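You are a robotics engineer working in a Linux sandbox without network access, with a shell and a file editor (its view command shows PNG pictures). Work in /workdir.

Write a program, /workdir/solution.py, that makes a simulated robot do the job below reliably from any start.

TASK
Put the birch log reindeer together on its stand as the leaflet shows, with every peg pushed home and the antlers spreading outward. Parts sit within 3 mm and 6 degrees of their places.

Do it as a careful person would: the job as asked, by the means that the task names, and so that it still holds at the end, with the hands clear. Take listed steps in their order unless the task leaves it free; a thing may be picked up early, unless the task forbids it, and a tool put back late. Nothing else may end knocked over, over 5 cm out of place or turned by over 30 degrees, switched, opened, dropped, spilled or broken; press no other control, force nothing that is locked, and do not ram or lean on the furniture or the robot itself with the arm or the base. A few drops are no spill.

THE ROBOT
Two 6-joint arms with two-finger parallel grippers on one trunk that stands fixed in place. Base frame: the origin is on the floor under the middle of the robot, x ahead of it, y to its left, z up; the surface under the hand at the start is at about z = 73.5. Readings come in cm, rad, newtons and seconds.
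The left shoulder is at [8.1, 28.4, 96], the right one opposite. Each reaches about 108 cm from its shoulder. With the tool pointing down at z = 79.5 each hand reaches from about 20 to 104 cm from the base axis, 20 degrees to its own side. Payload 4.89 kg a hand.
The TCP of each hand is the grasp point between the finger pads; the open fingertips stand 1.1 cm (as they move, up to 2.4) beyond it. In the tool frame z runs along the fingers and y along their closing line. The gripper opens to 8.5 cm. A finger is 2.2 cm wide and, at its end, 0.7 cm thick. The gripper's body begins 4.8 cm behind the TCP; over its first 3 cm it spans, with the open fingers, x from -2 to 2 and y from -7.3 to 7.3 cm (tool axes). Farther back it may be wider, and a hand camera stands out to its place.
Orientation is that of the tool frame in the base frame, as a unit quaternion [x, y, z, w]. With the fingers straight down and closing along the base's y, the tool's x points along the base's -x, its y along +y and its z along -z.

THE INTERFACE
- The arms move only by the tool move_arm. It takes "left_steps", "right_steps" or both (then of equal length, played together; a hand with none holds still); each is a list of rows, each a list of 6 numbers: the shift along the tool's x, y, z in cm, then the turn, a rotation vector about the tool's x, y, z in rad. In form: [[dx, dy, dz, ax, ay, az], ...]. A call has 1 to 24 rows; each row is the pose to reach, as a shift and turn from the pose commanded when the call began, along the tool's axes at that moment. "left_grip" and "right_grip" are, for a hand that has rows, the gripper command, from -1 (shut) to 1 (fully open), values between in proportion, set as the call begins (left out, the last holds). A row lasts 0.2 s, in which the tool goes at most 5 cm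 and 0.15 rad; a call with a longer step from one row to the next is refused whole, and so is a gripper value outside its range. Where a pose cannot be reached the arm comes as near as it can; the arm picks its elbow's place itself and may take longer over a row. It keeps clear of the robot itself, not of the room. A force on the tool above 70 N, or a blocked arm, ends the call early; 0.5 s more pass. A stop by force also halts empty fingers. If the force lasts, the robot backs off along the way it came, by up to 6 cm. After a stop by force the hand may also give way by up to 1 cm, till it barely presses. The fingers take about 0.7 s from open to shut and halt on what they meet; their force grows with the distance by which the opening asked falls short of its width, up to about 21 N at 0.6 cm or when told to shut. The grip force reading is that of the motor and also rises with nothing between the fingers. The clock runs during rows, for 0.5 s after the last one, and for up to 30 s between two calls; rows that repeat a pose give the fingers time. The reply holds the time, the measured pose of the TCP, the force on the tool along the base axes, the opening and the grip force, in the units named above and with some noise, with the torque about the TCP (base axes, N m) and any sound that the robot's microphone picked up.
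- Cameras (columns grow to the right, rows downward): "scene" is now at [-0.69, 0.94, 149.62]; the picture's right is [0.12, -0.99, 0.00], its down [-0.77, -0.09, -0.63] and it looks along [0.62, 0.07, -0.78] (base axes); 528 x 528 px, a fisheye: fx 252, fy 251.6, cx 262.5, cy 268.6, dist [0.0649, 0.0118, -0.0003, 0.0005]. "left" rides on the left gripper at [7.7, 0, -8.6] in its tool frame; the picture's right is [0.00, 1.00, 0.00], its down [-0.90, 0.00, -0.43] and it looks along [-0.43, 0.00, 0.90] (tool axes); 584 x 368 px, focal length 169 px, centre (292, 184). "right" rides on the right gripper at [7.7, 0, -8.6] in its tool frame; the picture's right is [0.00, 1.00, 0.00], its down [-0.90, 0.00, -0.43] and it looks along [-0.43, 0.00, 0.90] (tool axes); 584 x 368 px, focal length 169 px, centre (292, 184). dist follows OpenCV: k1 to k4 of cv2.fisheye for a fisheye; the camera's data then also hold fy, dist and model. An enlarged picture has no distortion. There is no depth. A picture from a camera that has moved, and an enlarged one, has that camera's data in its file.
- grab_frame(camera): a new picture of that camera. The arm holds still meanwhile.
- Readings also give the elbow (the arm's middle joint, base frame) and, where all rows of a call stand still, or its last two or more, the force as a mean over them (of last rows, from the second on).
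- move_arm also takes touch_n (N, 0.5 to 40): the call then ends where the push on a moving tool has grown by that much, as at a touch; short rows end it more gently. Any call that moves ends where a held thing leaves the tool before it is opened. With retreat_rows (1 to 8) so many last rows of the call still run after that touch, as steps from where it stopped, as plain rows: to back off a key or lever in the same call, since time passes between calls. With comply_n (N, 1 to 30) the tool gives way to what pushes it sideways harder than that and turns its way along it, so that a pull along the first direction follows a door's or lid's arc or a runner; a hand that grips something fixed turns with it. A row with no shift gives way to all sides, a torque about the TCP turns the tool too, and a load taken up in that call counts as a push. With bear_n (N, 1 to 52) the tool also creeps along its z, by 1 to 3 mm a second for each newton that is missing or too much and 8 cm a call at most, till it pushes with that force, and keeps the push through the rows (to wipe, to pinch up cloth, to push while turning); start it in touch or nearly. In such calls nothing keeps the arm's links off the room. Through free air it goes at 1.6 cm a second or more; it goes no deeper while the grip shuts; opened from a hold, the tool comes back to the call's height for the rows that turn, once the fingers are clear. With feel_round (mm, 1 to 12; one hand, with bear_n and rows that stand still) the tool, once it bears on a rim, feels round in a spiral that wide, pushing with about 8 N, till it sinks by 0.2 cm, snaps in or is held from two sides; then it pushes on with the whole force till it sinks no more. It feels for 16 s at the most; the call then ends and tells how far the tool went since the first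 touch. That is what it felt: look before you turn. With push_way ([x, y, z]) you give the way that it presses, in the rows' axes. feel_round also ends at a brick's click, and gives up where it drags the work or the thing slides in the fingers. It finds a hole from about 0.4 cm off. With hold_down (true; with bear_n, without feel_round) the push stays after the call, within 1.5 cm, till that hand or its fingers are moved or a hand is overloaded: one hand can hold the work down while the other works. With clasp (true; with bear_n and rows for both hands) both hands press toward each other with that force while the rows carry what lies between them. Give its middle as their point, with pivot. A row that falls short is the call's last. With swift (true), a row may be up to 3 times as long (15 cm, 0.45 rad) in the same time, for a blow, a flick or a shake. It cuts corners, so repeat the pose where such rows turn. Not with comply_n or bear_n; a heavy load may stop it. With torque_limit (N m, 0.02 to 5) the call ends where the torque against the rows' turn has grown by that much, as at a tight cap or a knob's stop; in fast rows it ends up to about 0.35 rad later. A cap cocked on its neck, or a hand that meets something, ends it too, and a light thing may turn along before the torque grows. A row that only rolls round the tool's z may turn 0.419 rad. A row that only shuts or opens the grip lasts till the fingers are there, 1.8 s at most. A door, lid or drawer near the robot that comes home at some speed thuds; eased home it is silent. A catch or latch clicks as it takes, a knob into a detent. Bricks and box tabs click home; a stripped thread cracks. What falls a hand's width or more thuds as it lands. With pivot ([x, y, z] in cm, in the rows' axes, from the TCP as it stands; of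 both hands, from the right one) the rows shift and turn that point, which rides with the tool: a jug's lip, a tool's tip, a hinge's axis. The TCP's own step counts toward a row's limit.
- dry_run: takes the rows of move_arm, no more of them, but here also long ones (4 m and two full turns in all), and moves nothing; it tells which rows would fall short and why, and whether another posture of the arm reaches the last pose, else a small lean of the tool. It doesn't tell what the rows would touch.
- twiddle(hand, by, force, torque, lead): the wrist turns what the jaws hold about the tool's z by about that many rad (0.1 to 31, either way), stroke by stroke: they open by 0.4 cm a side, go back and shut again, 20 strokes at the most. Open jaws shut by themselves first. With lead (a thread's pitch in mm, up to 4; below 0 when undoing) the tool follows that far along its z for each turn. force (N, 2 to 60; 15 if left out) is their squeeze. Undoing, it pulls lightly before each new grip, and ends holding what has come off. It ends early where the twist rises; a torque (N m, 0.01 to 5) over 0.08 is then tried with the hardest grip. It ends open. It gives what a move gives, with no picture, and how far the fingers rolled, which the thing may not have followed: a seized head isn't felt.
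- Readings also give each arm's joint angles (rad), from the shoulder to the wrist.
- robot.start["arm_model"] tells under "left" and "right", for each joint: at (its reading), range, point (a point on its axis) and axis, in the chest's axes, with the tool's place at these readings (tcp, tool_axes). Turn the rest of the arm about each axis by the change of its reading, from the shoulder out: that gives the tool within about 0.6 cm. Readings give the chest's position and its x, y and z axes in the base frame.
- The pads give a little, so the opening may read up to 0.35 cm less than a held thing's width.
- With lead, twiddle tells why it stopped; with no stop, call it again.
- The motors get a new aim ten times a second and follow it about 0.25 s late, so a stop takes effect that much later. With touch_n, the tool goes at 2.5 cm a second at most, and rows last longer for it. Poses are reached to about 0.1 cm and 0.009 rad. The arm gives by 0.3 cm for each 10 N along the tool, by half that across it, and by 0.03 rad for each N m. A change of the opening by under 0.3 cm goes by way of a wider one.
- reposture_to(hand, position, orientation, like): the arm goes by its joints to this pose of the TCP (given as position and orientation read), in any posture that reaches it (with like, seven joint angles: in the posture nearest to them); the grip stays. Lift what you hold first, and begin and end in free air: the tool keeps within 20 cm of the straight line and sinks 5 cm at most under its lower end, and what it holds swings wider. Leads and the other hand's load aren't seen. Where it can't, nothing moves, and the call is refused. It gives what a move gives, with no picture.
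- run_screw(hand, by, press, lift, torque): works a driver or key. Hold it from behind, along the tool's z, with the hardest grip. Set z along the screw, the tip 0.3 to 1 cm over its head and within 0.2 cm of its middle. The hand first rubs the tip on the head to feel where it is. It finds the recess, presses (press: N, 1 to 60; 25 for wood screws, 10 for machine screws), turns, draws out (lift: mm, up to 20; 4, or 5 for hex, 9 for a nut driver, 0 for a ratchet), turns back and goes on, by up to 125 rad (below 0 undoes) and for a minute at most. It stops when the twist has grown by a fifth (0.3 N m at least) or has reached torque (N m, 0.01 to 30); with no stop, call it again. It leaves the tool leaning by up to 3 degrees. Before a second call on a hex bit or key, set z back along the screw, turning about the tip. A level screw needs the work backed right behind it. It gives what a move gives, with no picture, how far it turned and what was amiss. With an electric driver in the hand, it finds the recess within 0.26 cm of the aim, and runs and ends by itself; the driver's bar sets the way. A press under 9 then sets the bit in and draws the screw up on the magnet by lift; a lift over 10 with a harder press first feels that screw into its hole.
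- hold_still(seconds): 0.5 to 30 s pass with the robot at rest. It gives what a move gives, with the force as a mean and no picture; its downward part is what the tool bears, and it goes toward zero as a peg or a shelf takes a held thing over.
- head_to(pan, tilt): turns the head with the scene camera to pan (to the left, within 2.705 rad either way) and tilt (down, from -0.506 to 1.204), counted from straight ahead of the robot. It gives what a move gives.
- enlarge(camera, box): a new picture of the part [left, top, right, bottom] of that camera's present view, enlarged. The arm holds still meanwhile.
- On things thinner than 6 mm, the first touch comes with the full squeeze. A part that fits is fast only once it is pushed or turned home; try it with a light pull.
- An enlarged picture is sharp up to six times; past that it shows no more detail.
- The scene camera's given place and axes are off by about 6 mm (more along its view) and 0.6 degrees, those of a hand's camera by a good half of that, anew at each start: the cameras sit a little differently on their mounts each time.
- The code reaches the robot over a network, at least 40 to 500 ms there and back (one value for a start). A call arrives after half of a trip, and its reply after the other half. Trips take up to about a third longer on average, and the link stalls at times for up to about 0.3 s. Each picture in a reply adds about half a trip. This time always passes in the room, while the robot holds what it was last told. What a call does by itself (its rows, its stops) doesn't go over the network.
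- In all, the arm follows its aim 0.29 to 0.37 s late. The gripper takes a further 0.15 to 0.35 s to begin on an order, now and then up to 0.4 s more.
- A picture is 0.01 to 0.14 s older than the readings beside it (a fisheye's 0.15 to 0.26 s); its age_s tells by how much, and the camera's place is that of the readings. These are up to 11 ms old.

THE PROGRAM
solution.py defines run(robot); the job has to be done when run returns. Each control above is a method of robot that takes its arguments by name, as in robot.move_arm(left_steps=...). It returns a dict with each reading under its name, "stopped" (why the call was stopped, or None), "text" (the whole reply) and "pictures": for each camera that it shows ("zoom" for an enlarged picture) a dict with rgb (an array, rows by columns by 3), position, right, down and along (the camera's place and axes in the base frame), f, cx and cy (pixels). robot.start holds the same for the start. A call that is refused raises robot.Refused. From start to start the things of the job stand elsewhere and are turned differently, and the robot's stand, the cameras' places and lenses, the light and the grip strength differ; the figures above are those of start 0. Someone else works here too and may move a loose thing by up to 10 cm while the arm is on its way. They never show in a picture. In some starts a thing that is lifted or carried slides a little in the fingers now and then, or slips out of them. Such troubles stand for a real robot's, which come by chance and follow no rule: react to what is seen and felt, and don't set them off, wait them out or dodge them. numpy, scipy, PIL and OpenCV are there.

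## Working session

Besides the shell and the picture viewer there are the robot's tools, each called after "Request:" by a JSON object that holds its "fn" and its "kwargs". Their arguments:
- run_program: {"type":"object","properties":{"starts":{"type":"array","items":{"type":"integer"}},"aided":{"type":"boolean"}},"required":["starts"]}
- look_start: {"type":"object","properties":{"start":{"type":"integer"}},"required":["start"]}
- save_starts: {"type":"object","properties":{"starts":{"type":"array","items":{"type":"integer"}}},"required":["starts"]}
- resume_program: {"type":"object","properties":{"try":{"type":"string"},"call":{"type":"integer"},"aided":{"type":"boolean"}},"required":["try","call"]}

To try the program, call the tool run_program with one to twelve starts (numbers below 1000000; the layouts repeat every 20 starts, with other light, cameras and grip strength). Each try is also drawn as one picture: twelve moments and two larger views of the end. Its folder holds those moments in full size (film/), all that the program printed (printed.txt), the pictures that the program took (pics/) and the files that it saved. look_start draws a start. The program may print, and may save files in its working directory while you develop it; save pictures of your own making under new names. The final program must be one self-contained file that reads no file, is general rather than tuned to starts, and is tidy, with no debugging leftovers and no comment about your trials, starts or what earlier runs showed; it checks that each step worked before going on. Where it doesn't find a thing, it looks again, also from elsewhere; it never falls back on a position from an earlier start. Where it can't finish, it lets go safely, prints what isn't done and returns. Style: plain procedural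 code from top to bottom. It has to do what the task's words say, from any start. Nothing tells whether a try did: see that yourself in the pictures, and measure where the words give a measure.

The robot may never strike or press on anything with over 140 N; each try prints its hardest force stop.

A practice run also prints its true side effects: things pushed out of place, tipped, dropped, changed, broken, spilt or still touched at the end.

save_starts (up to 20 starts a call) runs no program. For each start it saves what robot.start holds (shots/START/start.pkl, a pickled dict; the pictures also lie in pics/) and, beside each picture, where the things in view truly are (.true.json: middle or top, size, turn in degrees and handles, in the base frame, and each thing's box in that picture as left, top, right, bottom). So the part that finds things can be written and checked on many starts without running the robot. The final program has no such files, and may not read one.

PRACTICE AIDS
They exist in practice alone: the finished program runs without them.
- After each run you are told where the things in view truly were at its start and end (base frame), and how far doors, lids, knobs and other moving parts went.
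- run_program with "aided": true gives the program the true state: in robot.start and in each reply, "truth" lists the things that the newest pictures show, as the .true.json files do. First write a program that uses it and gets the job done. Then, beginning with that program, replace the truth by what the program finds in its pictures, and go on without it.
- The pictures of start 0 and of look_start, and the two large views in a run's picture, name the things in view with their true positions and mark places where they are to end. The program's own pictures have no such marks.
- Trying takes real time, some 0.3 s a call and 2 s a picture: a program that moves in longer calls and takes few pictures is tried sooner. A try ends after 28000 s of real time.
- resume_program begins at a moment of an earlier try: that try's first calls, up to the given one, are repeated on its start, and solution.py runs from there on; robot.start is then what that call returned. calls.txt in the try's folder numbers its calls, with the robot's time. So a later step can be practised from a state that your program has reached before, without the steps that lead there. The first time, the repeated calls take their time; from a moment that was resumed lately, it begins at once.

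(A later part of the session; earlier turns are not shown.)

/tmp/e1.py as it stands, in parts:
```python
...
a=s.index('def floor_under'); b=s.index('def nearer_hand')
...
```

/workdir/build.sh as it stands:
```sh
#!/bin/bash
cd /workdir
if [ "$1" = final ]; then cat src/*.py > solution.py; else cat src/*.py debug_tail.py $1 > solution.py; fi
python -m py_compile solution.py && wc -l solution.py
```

Request:
{"fn": "run_program", "kwargs": {"starts": [152,153,154,155,156,157,158,159,160,161,163,171]}}

```text
start 152: the program ran to its end; ended at 640 s after 531 calls; force stops 0; side effects: none; picture: runs/045_start152/film.png
truly, at the start (base frame, cm): birch leg middle [54.6, -22.5, 79.0], turned -90.0 degrees; birch leg middle [54.6, -27.5, 79.0], turned -90.0 degrees; birch leg middle [54.6, -32.5, 79.0], turned -90.0 degrees; birch leg middle [54.6, -37.5, 79.0], turned -90.0 degrees; birch log body middle [30.4, 25.2, 77.4], turned -104.0 degrees; reindeer neck middle [42.5, -23.6, 76.6], turned -80.0 degrees; birch log head middle [31.6, 11.9, 76.0], turned 110.0 degrees; antler middle [38.4, -30.5, 78.3], turned 90.0 degrees; antler middle [42.7, -35.5, 78.3], turned -90.0 degrees; reindeer nose middle [40.5, 26.2, 76.7], turned 90.0 degrees; leaflet middle [72.9, -5.0, 87.7], turned -90.0 degrees; oval log stand middle [47.5, -5.0, 75.4], turned -90.0 degrees; reindeer project board middle [54.3, -5.0, 75.6], turned -90.0 degrees
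truly, at the end (base frame, cm): birch leg middle [48.7, -1.0, 79.4], turned -90.0 degrees; birch leg middle [48.7, -9.0, 79.4], turned -94.0 degrees; birch leg middle [46.4, -1.0, 79.4], turned -88.0 degrees; birch leg middle [46.4, -9.0, 79.4], turned -92.0 degrees; birch log body middle [47.5, -5.4, 85.4], turned -90.0 degrees; reindeer neck middle [47.6, -0.7, 87.8], turned -90.0 degrees; birch log head middle [47.6, -0.2, 90.6], turned -90.0 degrees; antler middle [44.7, -1.8, 94.8], turned 90.0 degrees; antler middle [50.4, -1.8, 94.8], turned -90.0 degrees; reindeer nose middle [47.6, 3.0, 90.3], turned 151.0 degrees
The reindeer is complete.

start 153: the program ran to its end; ended at 727 s after 608 calls; force stops 0; side effects: none; picture: runs/045_start153/film.png
truly, at the start (base frame, cm): birch leg middle [54.6, -12.5, 79.0], turned -90.0 degrees; birch leg middle [54.6, -17.5, 79.0], turned -90.0 degrees; birch leg middle [54.6, -22.5, 79.0], turned -90.0 degrees; birch leg middle [54.6, -27.5, 79.0], turned -90.0 degrees; birch log body middle [33.0, 11.6, 77.4], turned -36.0 degrees; reindeer neck middle [29.1, -13.5, 76.6], turned 32.0 degrees; birch log head middle [53.2, 22.4, 76.0], turned 29.0 degrees; antler middle [38.4, -20.5, 78.3], turned 90.0 degrees; antler middle [42.7, -25.5, 78.3], turned -90.0 degrees; leaflet middle [72.9, 5.0, 87.7], turned -90.0 degrees; big lime striped ribbon spool middle [84.8, -54.0, 76.8], turned -90.0 degrees; reindeer project board middle [54.3, 5.0, 75.6], turned -90.0 degrees; oval log stand middle [47.5, 5.0, 75.4], turned -90.0 degrees
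truly, at the end (base frame, cm): birch leg middle [48.8, 9.0, 79.4], turned -90.0 degrees; birch leg middle [48.7, 1.0, 79.4], turned -81.0 degrees; birch leg middle [46.4, 9.1, 79.4], turned -103.0 degrees; birch leg middle [46.4, 1.0, 79.4], turned -89.0 degrees; birch log body middle [47.5, 4.7, 85.4], turned -90.0 degrees; reindeer neck middle [47.6, 9.3, 87.8], turned 89.0 degrees; birch log head middle [47.6, 9.8, 90.6], turned -91.0 degrees; antler middle [44.7, 8.3, 94.8], turned 89.0 degrees; antler middle [50.4, 8.1, 94.8], turned -91.0 degrees; reindeer nose middle [47.7, 13.0, 90.3], turned 161.0 degrees
The reindeer is complete.

start 154: the program ran to its end; ended at 692 s after 512 calls; force stops 0; side effects: none; picture: runs/045_start154/film.png
truly, at the start (base frame, cm): birch leg middle [49.5, -17.5, 79.0], turned -90.0 degrees; birch leg middle [49.5, -22.5, 79.0], turned -90.0 degrees; birch leg middle [49.5, -27.5, 79.0], turned -90.0 degrees; birch leg middle [49.5, -32.5, 79.0], turned -90.0 degrees; birch log body middle [50.9, 33.1, 77.4], turned -31.0 degrees; reindeer neck middle [51.5, 6.6, 76.6], turned -90.0 degrees; birch log head middle [53.1, 13.3, 76.0], turned 168.0 degrees; antler middle [33.4, -25.5, 78.3], turned 90.0 degrees; antler middle [37.7, -30.5, 78.3], turned -90.0 degrees; leaflet middle [67.9, 0.0, 87.7], turned -90.0 degrees; reindeer project board middle [49.3, 0.0, 75.6], turned -90.0 degrees; oval log stand middle [42.5, 0.0, 75.4], turned -90.0 degrees; big lime striped ribbon spool middle [79.8, -59.0, 76.8], turned -90.0 degrees
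truly, at the end (base frame, cm): birch leg middle [43.7, 4.0, 79.4], turned -90.0 degrees; birch leg middle [43.7, -4.0, 79.4], turned -91.0 degrees; birch leg middle [41.4, 4.0, 79.4], turned -90.0 degrees; birch leg middle [41.4, -4.0, 79.4], turned -90.0 degrees; birch log body middle [42.6, -0.4, 85.4], turned -90.0 degrees; reindeer neck middle [42.6, 4.3, 87.8], turned 90.0 degrees; birch log head middle [42.6, 4.8, 90.6], turned -90.0 degrees; antler middle [39.7, 3.2, 94.8], turned 90.0 degrees; antler middle [45.4, 3.1, 94.8], turned -90.0 degrees; reindeer nose middle [42.6, 8.0, 90.3], turned 160.0 degrees
The reindeer is complete.

start 155: the program ran to its end; ended at 757 s after 540 calls; force stops 0; side effects: none; picture: runs/045_start155/film.png
truly, at the start (base frame, cm): birch leg middle [49.5, -22.5, 79.0], turned -90.0 degrees; birch leg middle [49.5, -27.5, 79.0], turned -90.0 degrees; birch leg middle [49.5, -32.5, 79.0], turned -90.0 degrees; birch leg middle [49.5, -37.5, 79.0], turned -90.0 degrees; birch log body middle [45.2, 21.5, 77.4], turned 126.0 degrees; reindeer neck middle [43.9, -20.2, 76.6], turned 54.0 degrees; birch log head middle [28.2, 9.1, 76.0], turned 166.0 degrees; antler middle [33.4, -30.5, 78.3], turned 90.0 degrees; antler middle [37.7, -35.5, 78.3], turned -90.0 degrees; reindeer nose middle [35.6, 26.2, 76.7], turned 90.0 degrees; leaflet middle [67.9, -5.0, 87.7], turned -90.0 degrees; reindeer project board middle [49.3, -5.0, 75.6], turned -90.0 degrees; big lime striped ribbon spool middle [79.8, -64.0, 76.8], turned -90.0 degrees; oval log stand middle [42.5, -5.0, 75.4], turned -90.0 degrees
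truly, at the end (base frame, cm): birch leg middle [43.7, -1.0, 79.4], turned -110.0 degrees; birch leg middle [43.7, -9.0, 79.4], turned -89.0 degrees; birch leg middle [41.4, -1.0, 79.4], turned -87.0 degrees; birch leg middle [41.4, -9.0, 79.4], turned -87.0 degrees; birch log body middle [42.6, -5.4, 85.4], turned -90.0 degrees; reindeer neck middle [42.5, -0.7, 87.8], turned 89.0 degrees; birch log head middle [42.6, -0.2, 90.6], turned -92.0 degrees; antler middle [39.7, -1.7, 94.8], turned 88.0 degrees; antler middle [45.4, -1.9, 94.8], turned -92.0 degrees; reindeer nose middle [42.6, 3.0, 90.3], turned 19.0 degrees
Setback: the head has left the fingers.
The reindeer is complete.

start 156: the program ran to its end; ended at 621 s after 497 calls; force stops 0; side effects: none; picture: runs/045_start156/film.png
truly, at the start (base frame, cm): birch leg middle [54.5, -12.5, 79.0], turned -90.0 degrees; birch leg middle [54.5, -17.5, 79.0], turned -90.0 degrees; birch leg middle [54.5, -22.5, 79.0], turned -90.0 degrees; birch leg middle [54.5, -27.5, 79.0], turned -90.0 degrees; birch log body middle [49.6, 28.8, 77.4], turned -172.0 degrees; reindeer neck middle [30.1, 5.2, 76.6], turned -148.0 degrees; birch log head middle [29.5, 25.4, 76.0], turned -106.0 degrees; antler middle [38.4, -20.5, 78.3], turned 90.0 degrees; antler middle [42.7, -25.5, 78.3], turned -90.0 degrees; reindeer nose middle [40.6, 36.2, 76.7], turned 90.0 degrees; leaflet middle [72.9, 5.0, 87.7], turned -90.0 degrees; reindeer project board middle [54.3, 5.0, 75.6], turned -90.0 degrees; oval log stand middle [47.6, 5.0, 75.4], turned -90.0 degrees; big lime striped ribbon spool middle [84.8, -54.0, 76.8], turned -90.0 degrees
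truly, at the end (base frame, cm): birch leg middle [48.7, 9.0, 79.4], turned -88.0 degrees; birch leg middle [48.8, 1.0, 79.4], turned -89.0 degrees; birch leg middle [46.4, 9.0, 79.4], turned -89.0 degrees; birch leg middle [46.5, 1.0, 79.4], turned -88.0 degrees; birch log body middle [47.6, 4.7, 85.4], turned -90.0 degrees; reindeer neck middle [47.6, 9.3, 87.8], turned 90.0 degrees; birch log head middle [47.6, 9.8, 90.6], turned -90.0 degrees; antler middle [44.7, 8.2, 94.8], turned 90.0 degrees; antler middle [50.4, 8.2, 94.8], turned -90.0 degrees; reindeer nose middle [47.6, 13.0, 90.3], turned 135.0 degrees
The reindeer is complete.

start 157: the program ran to its end; ended at 590 s after 490 calls; force stops 0; side effects: none; picture: runs/045_start157/film.png
truly, at the start (base frame, cm): birch leg middle [49.5, -7.5, 79.0], turned -90.0 degrees; birch leg middle [49.5, -12.5, 79.0], turned -90.0 degrees; birch leg middle [49.5, -17.5, 79.0], turned -90.0 degrees; birch leg middle [49.5, -22.5, 79.0], turned -90.0 degrees; birch log body middle [44.1, 23.8, 77.4], turned -178.0 degrees; reindeer neck middle [46.6, -28.0, 76.6], turned -121.0 degrees; birch log head middle [31.5, 28.7, 76.0], turned 30.0 degrees; antler middle [33.4, -15.5, 78.3], turned 90.0 degrees; antler middle [37.7, -20.5, 78.3], turned -90.0 degrees; leaflet middle [67.9, 10.0, 87.7], turned -90.0 degrees; reindeer project board middle [49.3, 10.0, 75.6], turned -90.0 degrees; oval log stand middle [42.6, 10.0, 75.4], turned -90.0 degrees; big lime striped ribbon spool middle [79.8, -49.0, 76.8], turned -90.0 degrees
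truly, at the end (base frame, cm): birch leg middle [43.7, 14.0, 79.4], turned -89.0 degrees; birch leg middle [43.7, 6.0, 79.4], turned -89.0 degrees; birch leg middle [41.4, 14.0, 79.4], turned -86.0 degrees; birch leg middle [41.4, 6.0, 79.4], turned -93.0 degrees; birch log body middle [42.6, 9.6, 85.4], turned -90.0 degrees; reindeer neck middle [42.6, 14.2, 87.8], turned 0.0 degrees; birch log head middle [42.6, 14.7, 90.6], turned -91.0 degrees; antler middle [39.7, 13.2, 94.8], turned 89.0 degrees; antler middle [45.4, 13.1, 94.8], turned -91.0 degrees; reindeer nose middle [42.7, 17.9, 90.3], turned 130.0 degrees
The reindeer is complete.

start 158: the program ran to its end; ended at 692 s after 490 calls; force stops 0; side effects: none; picture: runs/045_start158/film.png
truly, at the start (base frame, cm): birch leg middle [54.5, -22.5, 79.0], turned -90.0 degrees; birch leg middle [54.5, -27.5, 79.0], turned -90.0 degrees; birch leg middle [54.5, -32.5, 79.0], turned -90.0 degrees; birch leg middle [54.5, -37.5, 79.0], turned -90.0 degrees; birch log body middle [52.4, 15.0, 77.4], turned -40.0 degrees; reindeer neck middle [37.7, 0.0, 76.6], turned 172.0 degrees; birch log head middle [42.6, 34.6, 76.0], turned 31.0 degrees; antler middle [38.4, -30.5, 78.3], turned 90.0 degrees; antler middle [42.7, -35.5, 78.3], turned -90.0 degrees; reindeer nose middle [40.6, 26.2, 76.7], turned 90.0 degrees; leaflet middle [72.9, -5.0, 87.7], turned -90.0 degrees; oval log stand middle [47.5, -5.0, 75.4], turned -90.0 degrees; reindeer project board middle [54.3, -5.0, 75.6], turned -90.0 degrees
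truly, at the end (base frame, cm): birch leg middle [48.7, -1.0, 79.4], turned -87.0 degrees; birch leg middle [48.7, -9.0, 79.4], turned -90.0 degrees; birch leg middle [46.4, -1.0, 79.4], turned -87.0 degrees; birch leg middle [46.4, -9.0, 79.4], turned -87.0 degrees; birch log body middle [47.5, -5.4, 85.4], turned -90.0 degrees; reindeer neck middle [47.5, -0.7, 87.8], turned -90.0 degrees; birch log head middle [47.5, -0.3, 90.6], turned -90.0 degrees; antler middle [44.6, -2.0, 94.8], turned 90.0 degrees; antler middle [50.3, -1.9, 94.8], turned -90.0 degrees; reindeer nose middle [47.4, 3.0, 90.3], turned 152.0 degrees
The reindeer is complete.

start 159: the program ran to its end; ended at 637 s after 549 calls; force stops 0; side effects: none; picture: runs/045_start159/film.png
truly, at the start (base frame, cm): birch leg middle [49.5, -17.5, 79.0], turned -90.0 degrees; birch leg middle [49.5, -22.5, 79.0], turned -90.0 degrees; birch leg middle [49.5, -27.5, 79.0], turned -90.0 degrees; birch leg middle [49.5, -32.5, 79.0], turned -90.0 degrees; birch log body middle [49.4, 30.6, 77.4], turned 31.0 degrees; reindeer neck middle [54.6, 8.2, 76.6], turned 96.0 degrees; birch log head middle [27.8, 19.3, 76.0], turned -9.0 degrees; antler middle [33.4, -25.5, 78.3], turned 90.0 degrees; antler middle [37.7, -30.5, 78.3], turned -90.0 degrees; leaflet middle [67.9, 0.0, 87.7], turned -90.0 degrees; big lime striped ribbon spool middle [79.8, -59.0, 76.8], turned -90.0 degrees; reindeer project board middle [49.3, 0.0, 75.6], turned -90.0 degrees; oval log stand middle [42.5, 0.0, 75.4], turned -90.0 degrees
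truly, at the end (base frame, cm): birch leg middle [43.7, 3.9, 79.4], turned -87.0 degrees; birch leg middle [43.6, -4.1, 79.4], turned -91.0 degrees; birch leg middle [41.4, 4.0, 79.4], turned -88.0 degrees; birch leg middle [41.3, -4.0, 79.4], turned -89.0 degrees; birch log body middle [42.5, -0.5, 85.4], turned -90.0 degrees; reindeer neck middle [42.6, 4.2, 87.8], turned 179.0 degrees; birch log head middle [42.6, 4.7, 90.6], turned -92.0 degrees; antler middle [39.7, 3.1, 94.8], turned 88.0 degrees; antler middle [45.4, 3.0, 94.8], turned -92.0 degrees; reindeer nose middle [42.7, 7.9, 90.3], turned 83.0 degrees
Setback: the body has moved.
The reindeer is complete.

start 160: the program ran to its end; ended at 647 s after 550 calls; force stops 0; side effects: none; picture: runs/045_start160/film.png
truly, at the start (base frame, cm): birch leg middle [49.5, -7.5, 79.0], turned -90.0 degrees; birch leg middle [49.5, -12.5, 79.0], turned -90.0 degrees; birch leg middle [49.5, -17.5, 79.0], turned -90.0 degrees; birch leg middle [49.5, -22.5, 79.0], turned -90.0 degrees; birch log body middle [55.7, 41.9, 77.4], turned 66.0 degrees; reindeer neck middle [30.6, -27.6, 76.6], turned 95.0 degrees; birch log head middle [46.3, 27.2, 76.0], turned 121.0 degrees; antler middle [33.4, -15.5, 78.3], turned 90.0 degrees; antler middle [37.7, -20.5, 78.3], turned -90.0 degrees; reindeer nose middle [35.6, 41.2, 76.7], turned 90.0 degrees; leaflet middle [67.9, 10.0, 87.7], turned -90.0 degrees; oval log stand middle [42.6, 10.0, 75.4], turned -90.0 degrees; reindeer project board middle [49.3, 10.0, 75.6], turned -90.0 degrees
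truly, at the end (base frame, cm): birch leg middle [43.7, 14.0, 79.4], turned -92.0 degrees; birch leg middle [43.7, 6.0, 79.4], turned -90.0 degrees; birch leg middle [41.4, 14.0, 79.4], turned -87.0 degrees; birch leg middle [41.4, 6.0, 79.4], turned -90.0 degrees; birch log body middle [42.5, 9.6, 85.4], turned -90.0 degrees; reindeer neck middle [42.5, 14.2, 87.8], turned -180.0 degrees; birch log head middle [42.5, 14.7, 90.6], turned -89.0 degrees; antler middle [39.7, 13.1, 94.8], turned 91.0 degrees; antler middle [45.3, 13.1, 94.8], turned -89.0 degrees; reindeer nose middle [42.4, 17.9, 90.3], turned 83.0 degrees
Setback: the head has moved.
The reindeer is complete.

start 161: the program ran to its end; ended at 594 s after 493 calls; force stops 0; side effects: none; picture: runs/045_start161/film.png
truly, at the start (base frame, cm): birch leg middle [49.6, -17.5, 79.0], turned -90.0 degrees; birch leg middle [49.6, -22.5, 79.0], turned -90.0 degrees; birch leg middle [49.6, -27.5, 79.0], turned -90.0 degrees; birch leg middle [49.6, -32.5, 79.0], turned -90.0 degrees; birch log body middle [46.2, 32.4, 77.4], turned -156.0 degrees; reindeer neck middle [28.4, -29.2, 76.6], turned 141.0 degrees; birch log head middle [51.8, 16.6, 76.0], turned -16.0 degrees; antler middle [33.4, -25.5, 78.3], turned 90.0 degrees; antler middle [37.7, -30.5, 78.3], turned -90.0 degrees; leaflet middle [67.9, 0.0, 87.7], turned -90.0 degrees; reindeer project board middle [49.3, 0.0, 75.6], turned -90.0 degrees; oval log stand middle [42.5, 0.0, 75.4], turned -90.0 degrees; big lime striped ribbon spool middle [79.8, -59.0, 76.8], turned -90.0 degrees
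truly, at the end (base frame, cm): birch leg middle [43.7, 4.0, 79.4], turned -92.0 degrees; birch leg middle [43.7, -4.0, 79.4], turned -90.0 degrees; birch leg middle [41.4, 4.0, 79.4], turned -91.0 degrees; birch leg middle [41.3, -4.0, 79.4], turned -87.0 degrees; birch log body middle [42.5, -0.3, 85.4], turned -91.0 degrees; reindeer neck middle [42.5, 4.3, 87.8], turned 180.0 degrees; birch log head middle [42.5, 4.8, 90.6], turned -90.0 degrees; antler middle [39.7, 3.2, 94.8], turned 90.0 degrees; antler middle [45.4, 3.2, 94.8], turned -90.0 degrees; reindeer nose middle [42.6, 8.0, 90.3], turned 67.0 degrees
The reindeer is complete.

start 163: the program ran to its end; ended at 773 s after 577 calls; force stops 0; side effects: none; picture: runs/045_start163/film.png
truly, at the start (base frame, cm): birch leg middle [54.5, -22.5, 79.0], turned -90.0 degrees; birch leg middle [54.5, -27.5, 79.0], turned -90.0 degrees; birch leg middle [54.5, -32.5, 79.0], turned -90.0 degrees; birch leg middle [54.5, -37.5, 79.0], turned -90.0 degrees; birch log body middle [31.9, 29.4, 77.4], turned 106.0 degrees; reindeer neck middle [60.5, -42.8, 76.6], turned -151.0 degrees; birch log head middle [29.7, 15.6, 76.0], turned 153.0 degrees; antler middle [38.4, -30.5, 78.3], turned 90.0 degrees; antler middle [42.7, -35.5, 78.3], turned -90.0 degrees; reindeer nose middle [40.6, 26.2, 76.7], turned 90.0 degrees; leaflet middle [72.9, -5.0, 87.7], turned -90.0 degrees; reindeer project board middle [54.3, -5.0, 75.6], turned -90.0 degrees; oval log stand middle [47.5, -5.0, 75.4], turned -90.0 degrees; big lime striped ribbon spool middle [84.8, -64.0, 76.8], turned -90.0 degrees
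truly, at the end (base frame, cm): birch leg middle [48.7, -1.0, 79.4], turned -88.0 degrees; birch leg middle [48.6, -9.1, 79.4], turned -90.0 degrees; birch leg middle [46.4, -1.0, 79.4], turned -92.0 degrees; birch leg middle [46.3, -9.0, 79.4], turned -91.0 degrees; birch log body middle [47.5, -5.4, 85.4], turned -91.0 degrees; reindeer neck middle [47.6, -0.7, 87.8], turned -91.0 degrees; birch log head middle [47.6, -0.3, 90.6], turned -91.0 degrees; antler middle [44.7, -1.8, 94.8], turned 89.0 degrees; antler middle [50.4, -1.9, 94.8], turned -91.0 degrees; reindeer nose middle [47.6, 3.0, 90.3], turned 151.0 degrees
The reindeer is complete.

start 171: the program ran to its end; ended at 620 s after 471 calls; force stops 0; side effects: none; picture: runs/045_start171/film.png
truly, at the start (base frame, cm): birch leg middle [54.6, -22.5, 79.0], turned -90.0 degrees; birch leg middle [54.6, -27.5, 79.0], turned -90.0 degrees; birch leg middle [54.6, -32.5, 79.0], turned -90.0 degrees; birch leg middle [54.6, -37.5, 79.0], turned -90.0 degrees; birch log body middle [52.6, 9.8, 77.4], turned 163.0 degrees; reindeer neck middle [42.4, -43.2, 76.6], turned 98.0 degrees; birch log head middle [30.4, 23.9, 76.0], turned 88.0 degrees; antler middle [38.4, -30.5, 78.3], turned 90.0 degrees; antler middle [42.7, -35.5, 78.3], turned -90.0 degrees; reindeer nose middle [40.5, 26.2, 76.7], turned 90.0 degrees; leaflet middle [72.9, -5.0, 87.7], turned -90.0 degrees; oval log stand middle [47.5, -5.0, 75.4], turned -90.0 degrees; reindeer project board middle [54.3, -5.0, 75.6], turned -90.0 degrees; big lime striped ribbon spool middle [84.8, -64.0, 76.8], turned -90.0 degrees
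truly, at the end (base frame, cm): birch leg middle [48.7, -1.0, 79.4], turned -90.0 degrees; birch leg middle [48.7, -9.0, 79.4], turned -90.0 degrees; birch leg middle [46.4, -1.0, 79.4], turned -90.0 degrees; birch leg middle [46.4, -9.0, 79.4], turned -89.0 degrees; birch log body middle [47.5, -5.4, 85.4], turned -90.0 degrees; reindeer neck middle [47.5, -0.8, 87.8], turned -180.0 degrees; birch log head middle [47.5, -0.3, 90.6], turned -90.0 degrees; antler middle [44.7, -1.9, 94.8], turned 90.0 degrees; antler middle [50.4, -1.9, 94.8], turned -90.0 degrees; reindeer nose middle [47.5, 2.9, 90.3], turned 45.0 degrees
The reindeer is complete.
```

```bash
cd /workdir; cp -r src src_045; ./build.sh final; python - <<'E'
import ast,re,collections
s=open('solution.py').read(); t=ast.parse(s)
loads=collections.Counter(n.id for n in ast.walk(t) if isinstance(n,ast.Name) and isinstance(n.ctx,ast.Load))
for n in t.body:
    if isinstance(n,(ast.Import,ast.ImportFrom)): names=[(a.asname or a.name) for a in n.names]
    elif isinstance(n,(ast.FunctionDef,ast.ClassDef)): names=[n.name]
    elif isinstance(n,ast.Assign): names=[x.id for y in n.targets for x in ast.walk(y) if isinstance(x,ast.Name)]
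    else: names=[]
    for x in names:
        if not loads[x]: print('unused',x)
    if isinstance(n,ast.FunctionDef):
        l={x.id for x in ast.walk(n) if isinstance(x,ast.Name) and isinstance(x.ctx,ast.Load)}
        st={x.id for x in ast.walk(n) if isinstance(x,ast.Name) and isinstance(x.ctx,ast.Store)}|{a.arg for a in ast.walk(n) if isinstance(a,ast.arg)}
        if st-l-{'_'}: print(n.name,'unused',st-l-{'_'})
        if n.end_lineno-n.lineno>35: print('long',n.name,n.end_lineno-n.lineno)
print(collections.Counter(min(len(l)//5*5,140) for l in s.split('\n') if len(l)>115))
for i,l in enumerate(s.split('\n')):
    if len(l)>120: print(i+1,len(l),l)
E
```

```text
1937 solution.py
long push_home 68
unused run
Counter({115: 36, 120: 18, 125: 9, 135: 2, 130: 2})
119 123             "radius": np.linalg.norm(points - middle, axis=1).max(), "foot": points[:, 2].min(), "top": points[:, 2].max()}
277 126     tail = apply(shift(5.82, 0, 4.54) @ turn(y=33), turned_wood((0.4, -0.4), (0.67, 0), (0.66, 0.66), (0.05, 2.05), sides=16))
300 121         return np.array([[x + a, y, z + b] for x, z in ends for a, b, _ in ring(0.4, sides=12) for y in (-0.295, 0.295)])
347 136     any_way = [(spin @ turn(x=tilt))[:3, 2] for tilt in (90, 75, 105, 60, 120, 45, 135, 30, 150, 15, 165, 0, 180) for spin in spins(24)]
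362 128     grasps = [(pose @ variant, width, depth, cost + extra) for pose, width, depth, cost in grips for variant, extra in variants]
364 121     return SimpleNamespace(form=form, tint=tint, middle=middle, alike=alike, peg=peg, firm_rests=firm_rests, rests=rests,
371 124             for x in places for roll in rolls] + [(shift(x, 0, top / 2) @ turn(x=90) @ DOWN, top, 1.1, 2.0) for x in places]
383 123     antler_grips += [(shift(x, 0, z) @ turn(y=slant) @ turn(z=90) @ DOWN, width, 0.8, cost) for x, z, slant, width, cost in
384 131                      ((2.26, 3.99, -3.4, 4.25, 2.0), (0, 0.3, 0, 0.8, 6.0), (2.5, 5.6, 15, 0.8, 6.0), (3.7, 3.99, 69.5, 0.8, 6.0))]
401 125     steps = [(f"leg {i + 1}", "leg", "stand", shift(*hole), shift(17.5 + 5 * i, 7, 1.6)) for i, hole in enumerate(LEG_HOLES)]
551 125     """Maps of how clear an edge is for eight normals, at about two pixels a cell, and the matrix that projects onto them."""
641 125 ROOM_AHEAD, ROOM_BESIDE, ROOM_BEHIND = 43.0, 65.0, 67.0  # from the stand to the walls, and to the shelf behind the right arm
858 124     leaving, arriving = (min(CLOSE_ROOM, room(job, hand_bodies(job, hand, pose), bodies) - 0.1) for pose in (start, target))
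868 121         up, over = (shift(z=rise + level * (max(out[2, 3], before[2, 3]) - pose[2, 3])) @ pose for pose in (out, before))
1015 129         shot = call(job, "enlarge", camera=camera, box=[int(middle * part) for part in (0.4, 0.4, 1.6, 1.6)])["pictures"]["zoom"]
1078 124     under = np.array([floor_under(job, name, line + offset) for radius in (0.8, reach) for offset in ring(radius, sides=8)])
1105 125             poses = np.vstack([shift(*place[:2], floor) @ headings(sort, rest, count) for place, rest in zip(places, rests)])
1119 123     """The pose that best explains several views at once, and its score. Each view comes with the pose that it suggests."""
1160 126     """Brings a hand's camera over a point if it can, with a fallen part there well in sight and not as in an earlier view."""
1417 121     """Finds a part and measures it and its neighbours from close above, a fallen one first from afar. Gives the view."""
1430 122         near = [other for other in job.steps if other in job.poses and other != name and seat_it_is_in(job, other) is None
1501 131                 yield SimpleNamespace(hand=hand, grasp=grasps[i], width=widths[i], wide=openings[i], end=ends[j], cost=costs[i, j])
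1579 136         guesses, spread = [shift(*give * (pushed + 0.2 * UP)) @ planned for give in np.arange(0, 1.1, 0.25)], (0.15, 0.15, 0.1, 3, 3, 3)
1701 123     spot = spots[np.argmax(free_space(job, name, spots).clip(max=12) - 0.08 * np.linalg.norm(spots - pose[:3, 3], axis=1))]
1737 125     way = max(ring(1, sides=16), key=lambda way: sum(free_space(job, name, points + step * way).min() for step in (1, 2, 3)))
1760 121     onward = [next(plans_for(job, nearer_hand(place[:3, 3]), name, place, seats, patience=12), None) for place in places]
1829 121     """Takes a part, pushes it into its place and checks that it stays there. One that lies badly is only turned over."""
```

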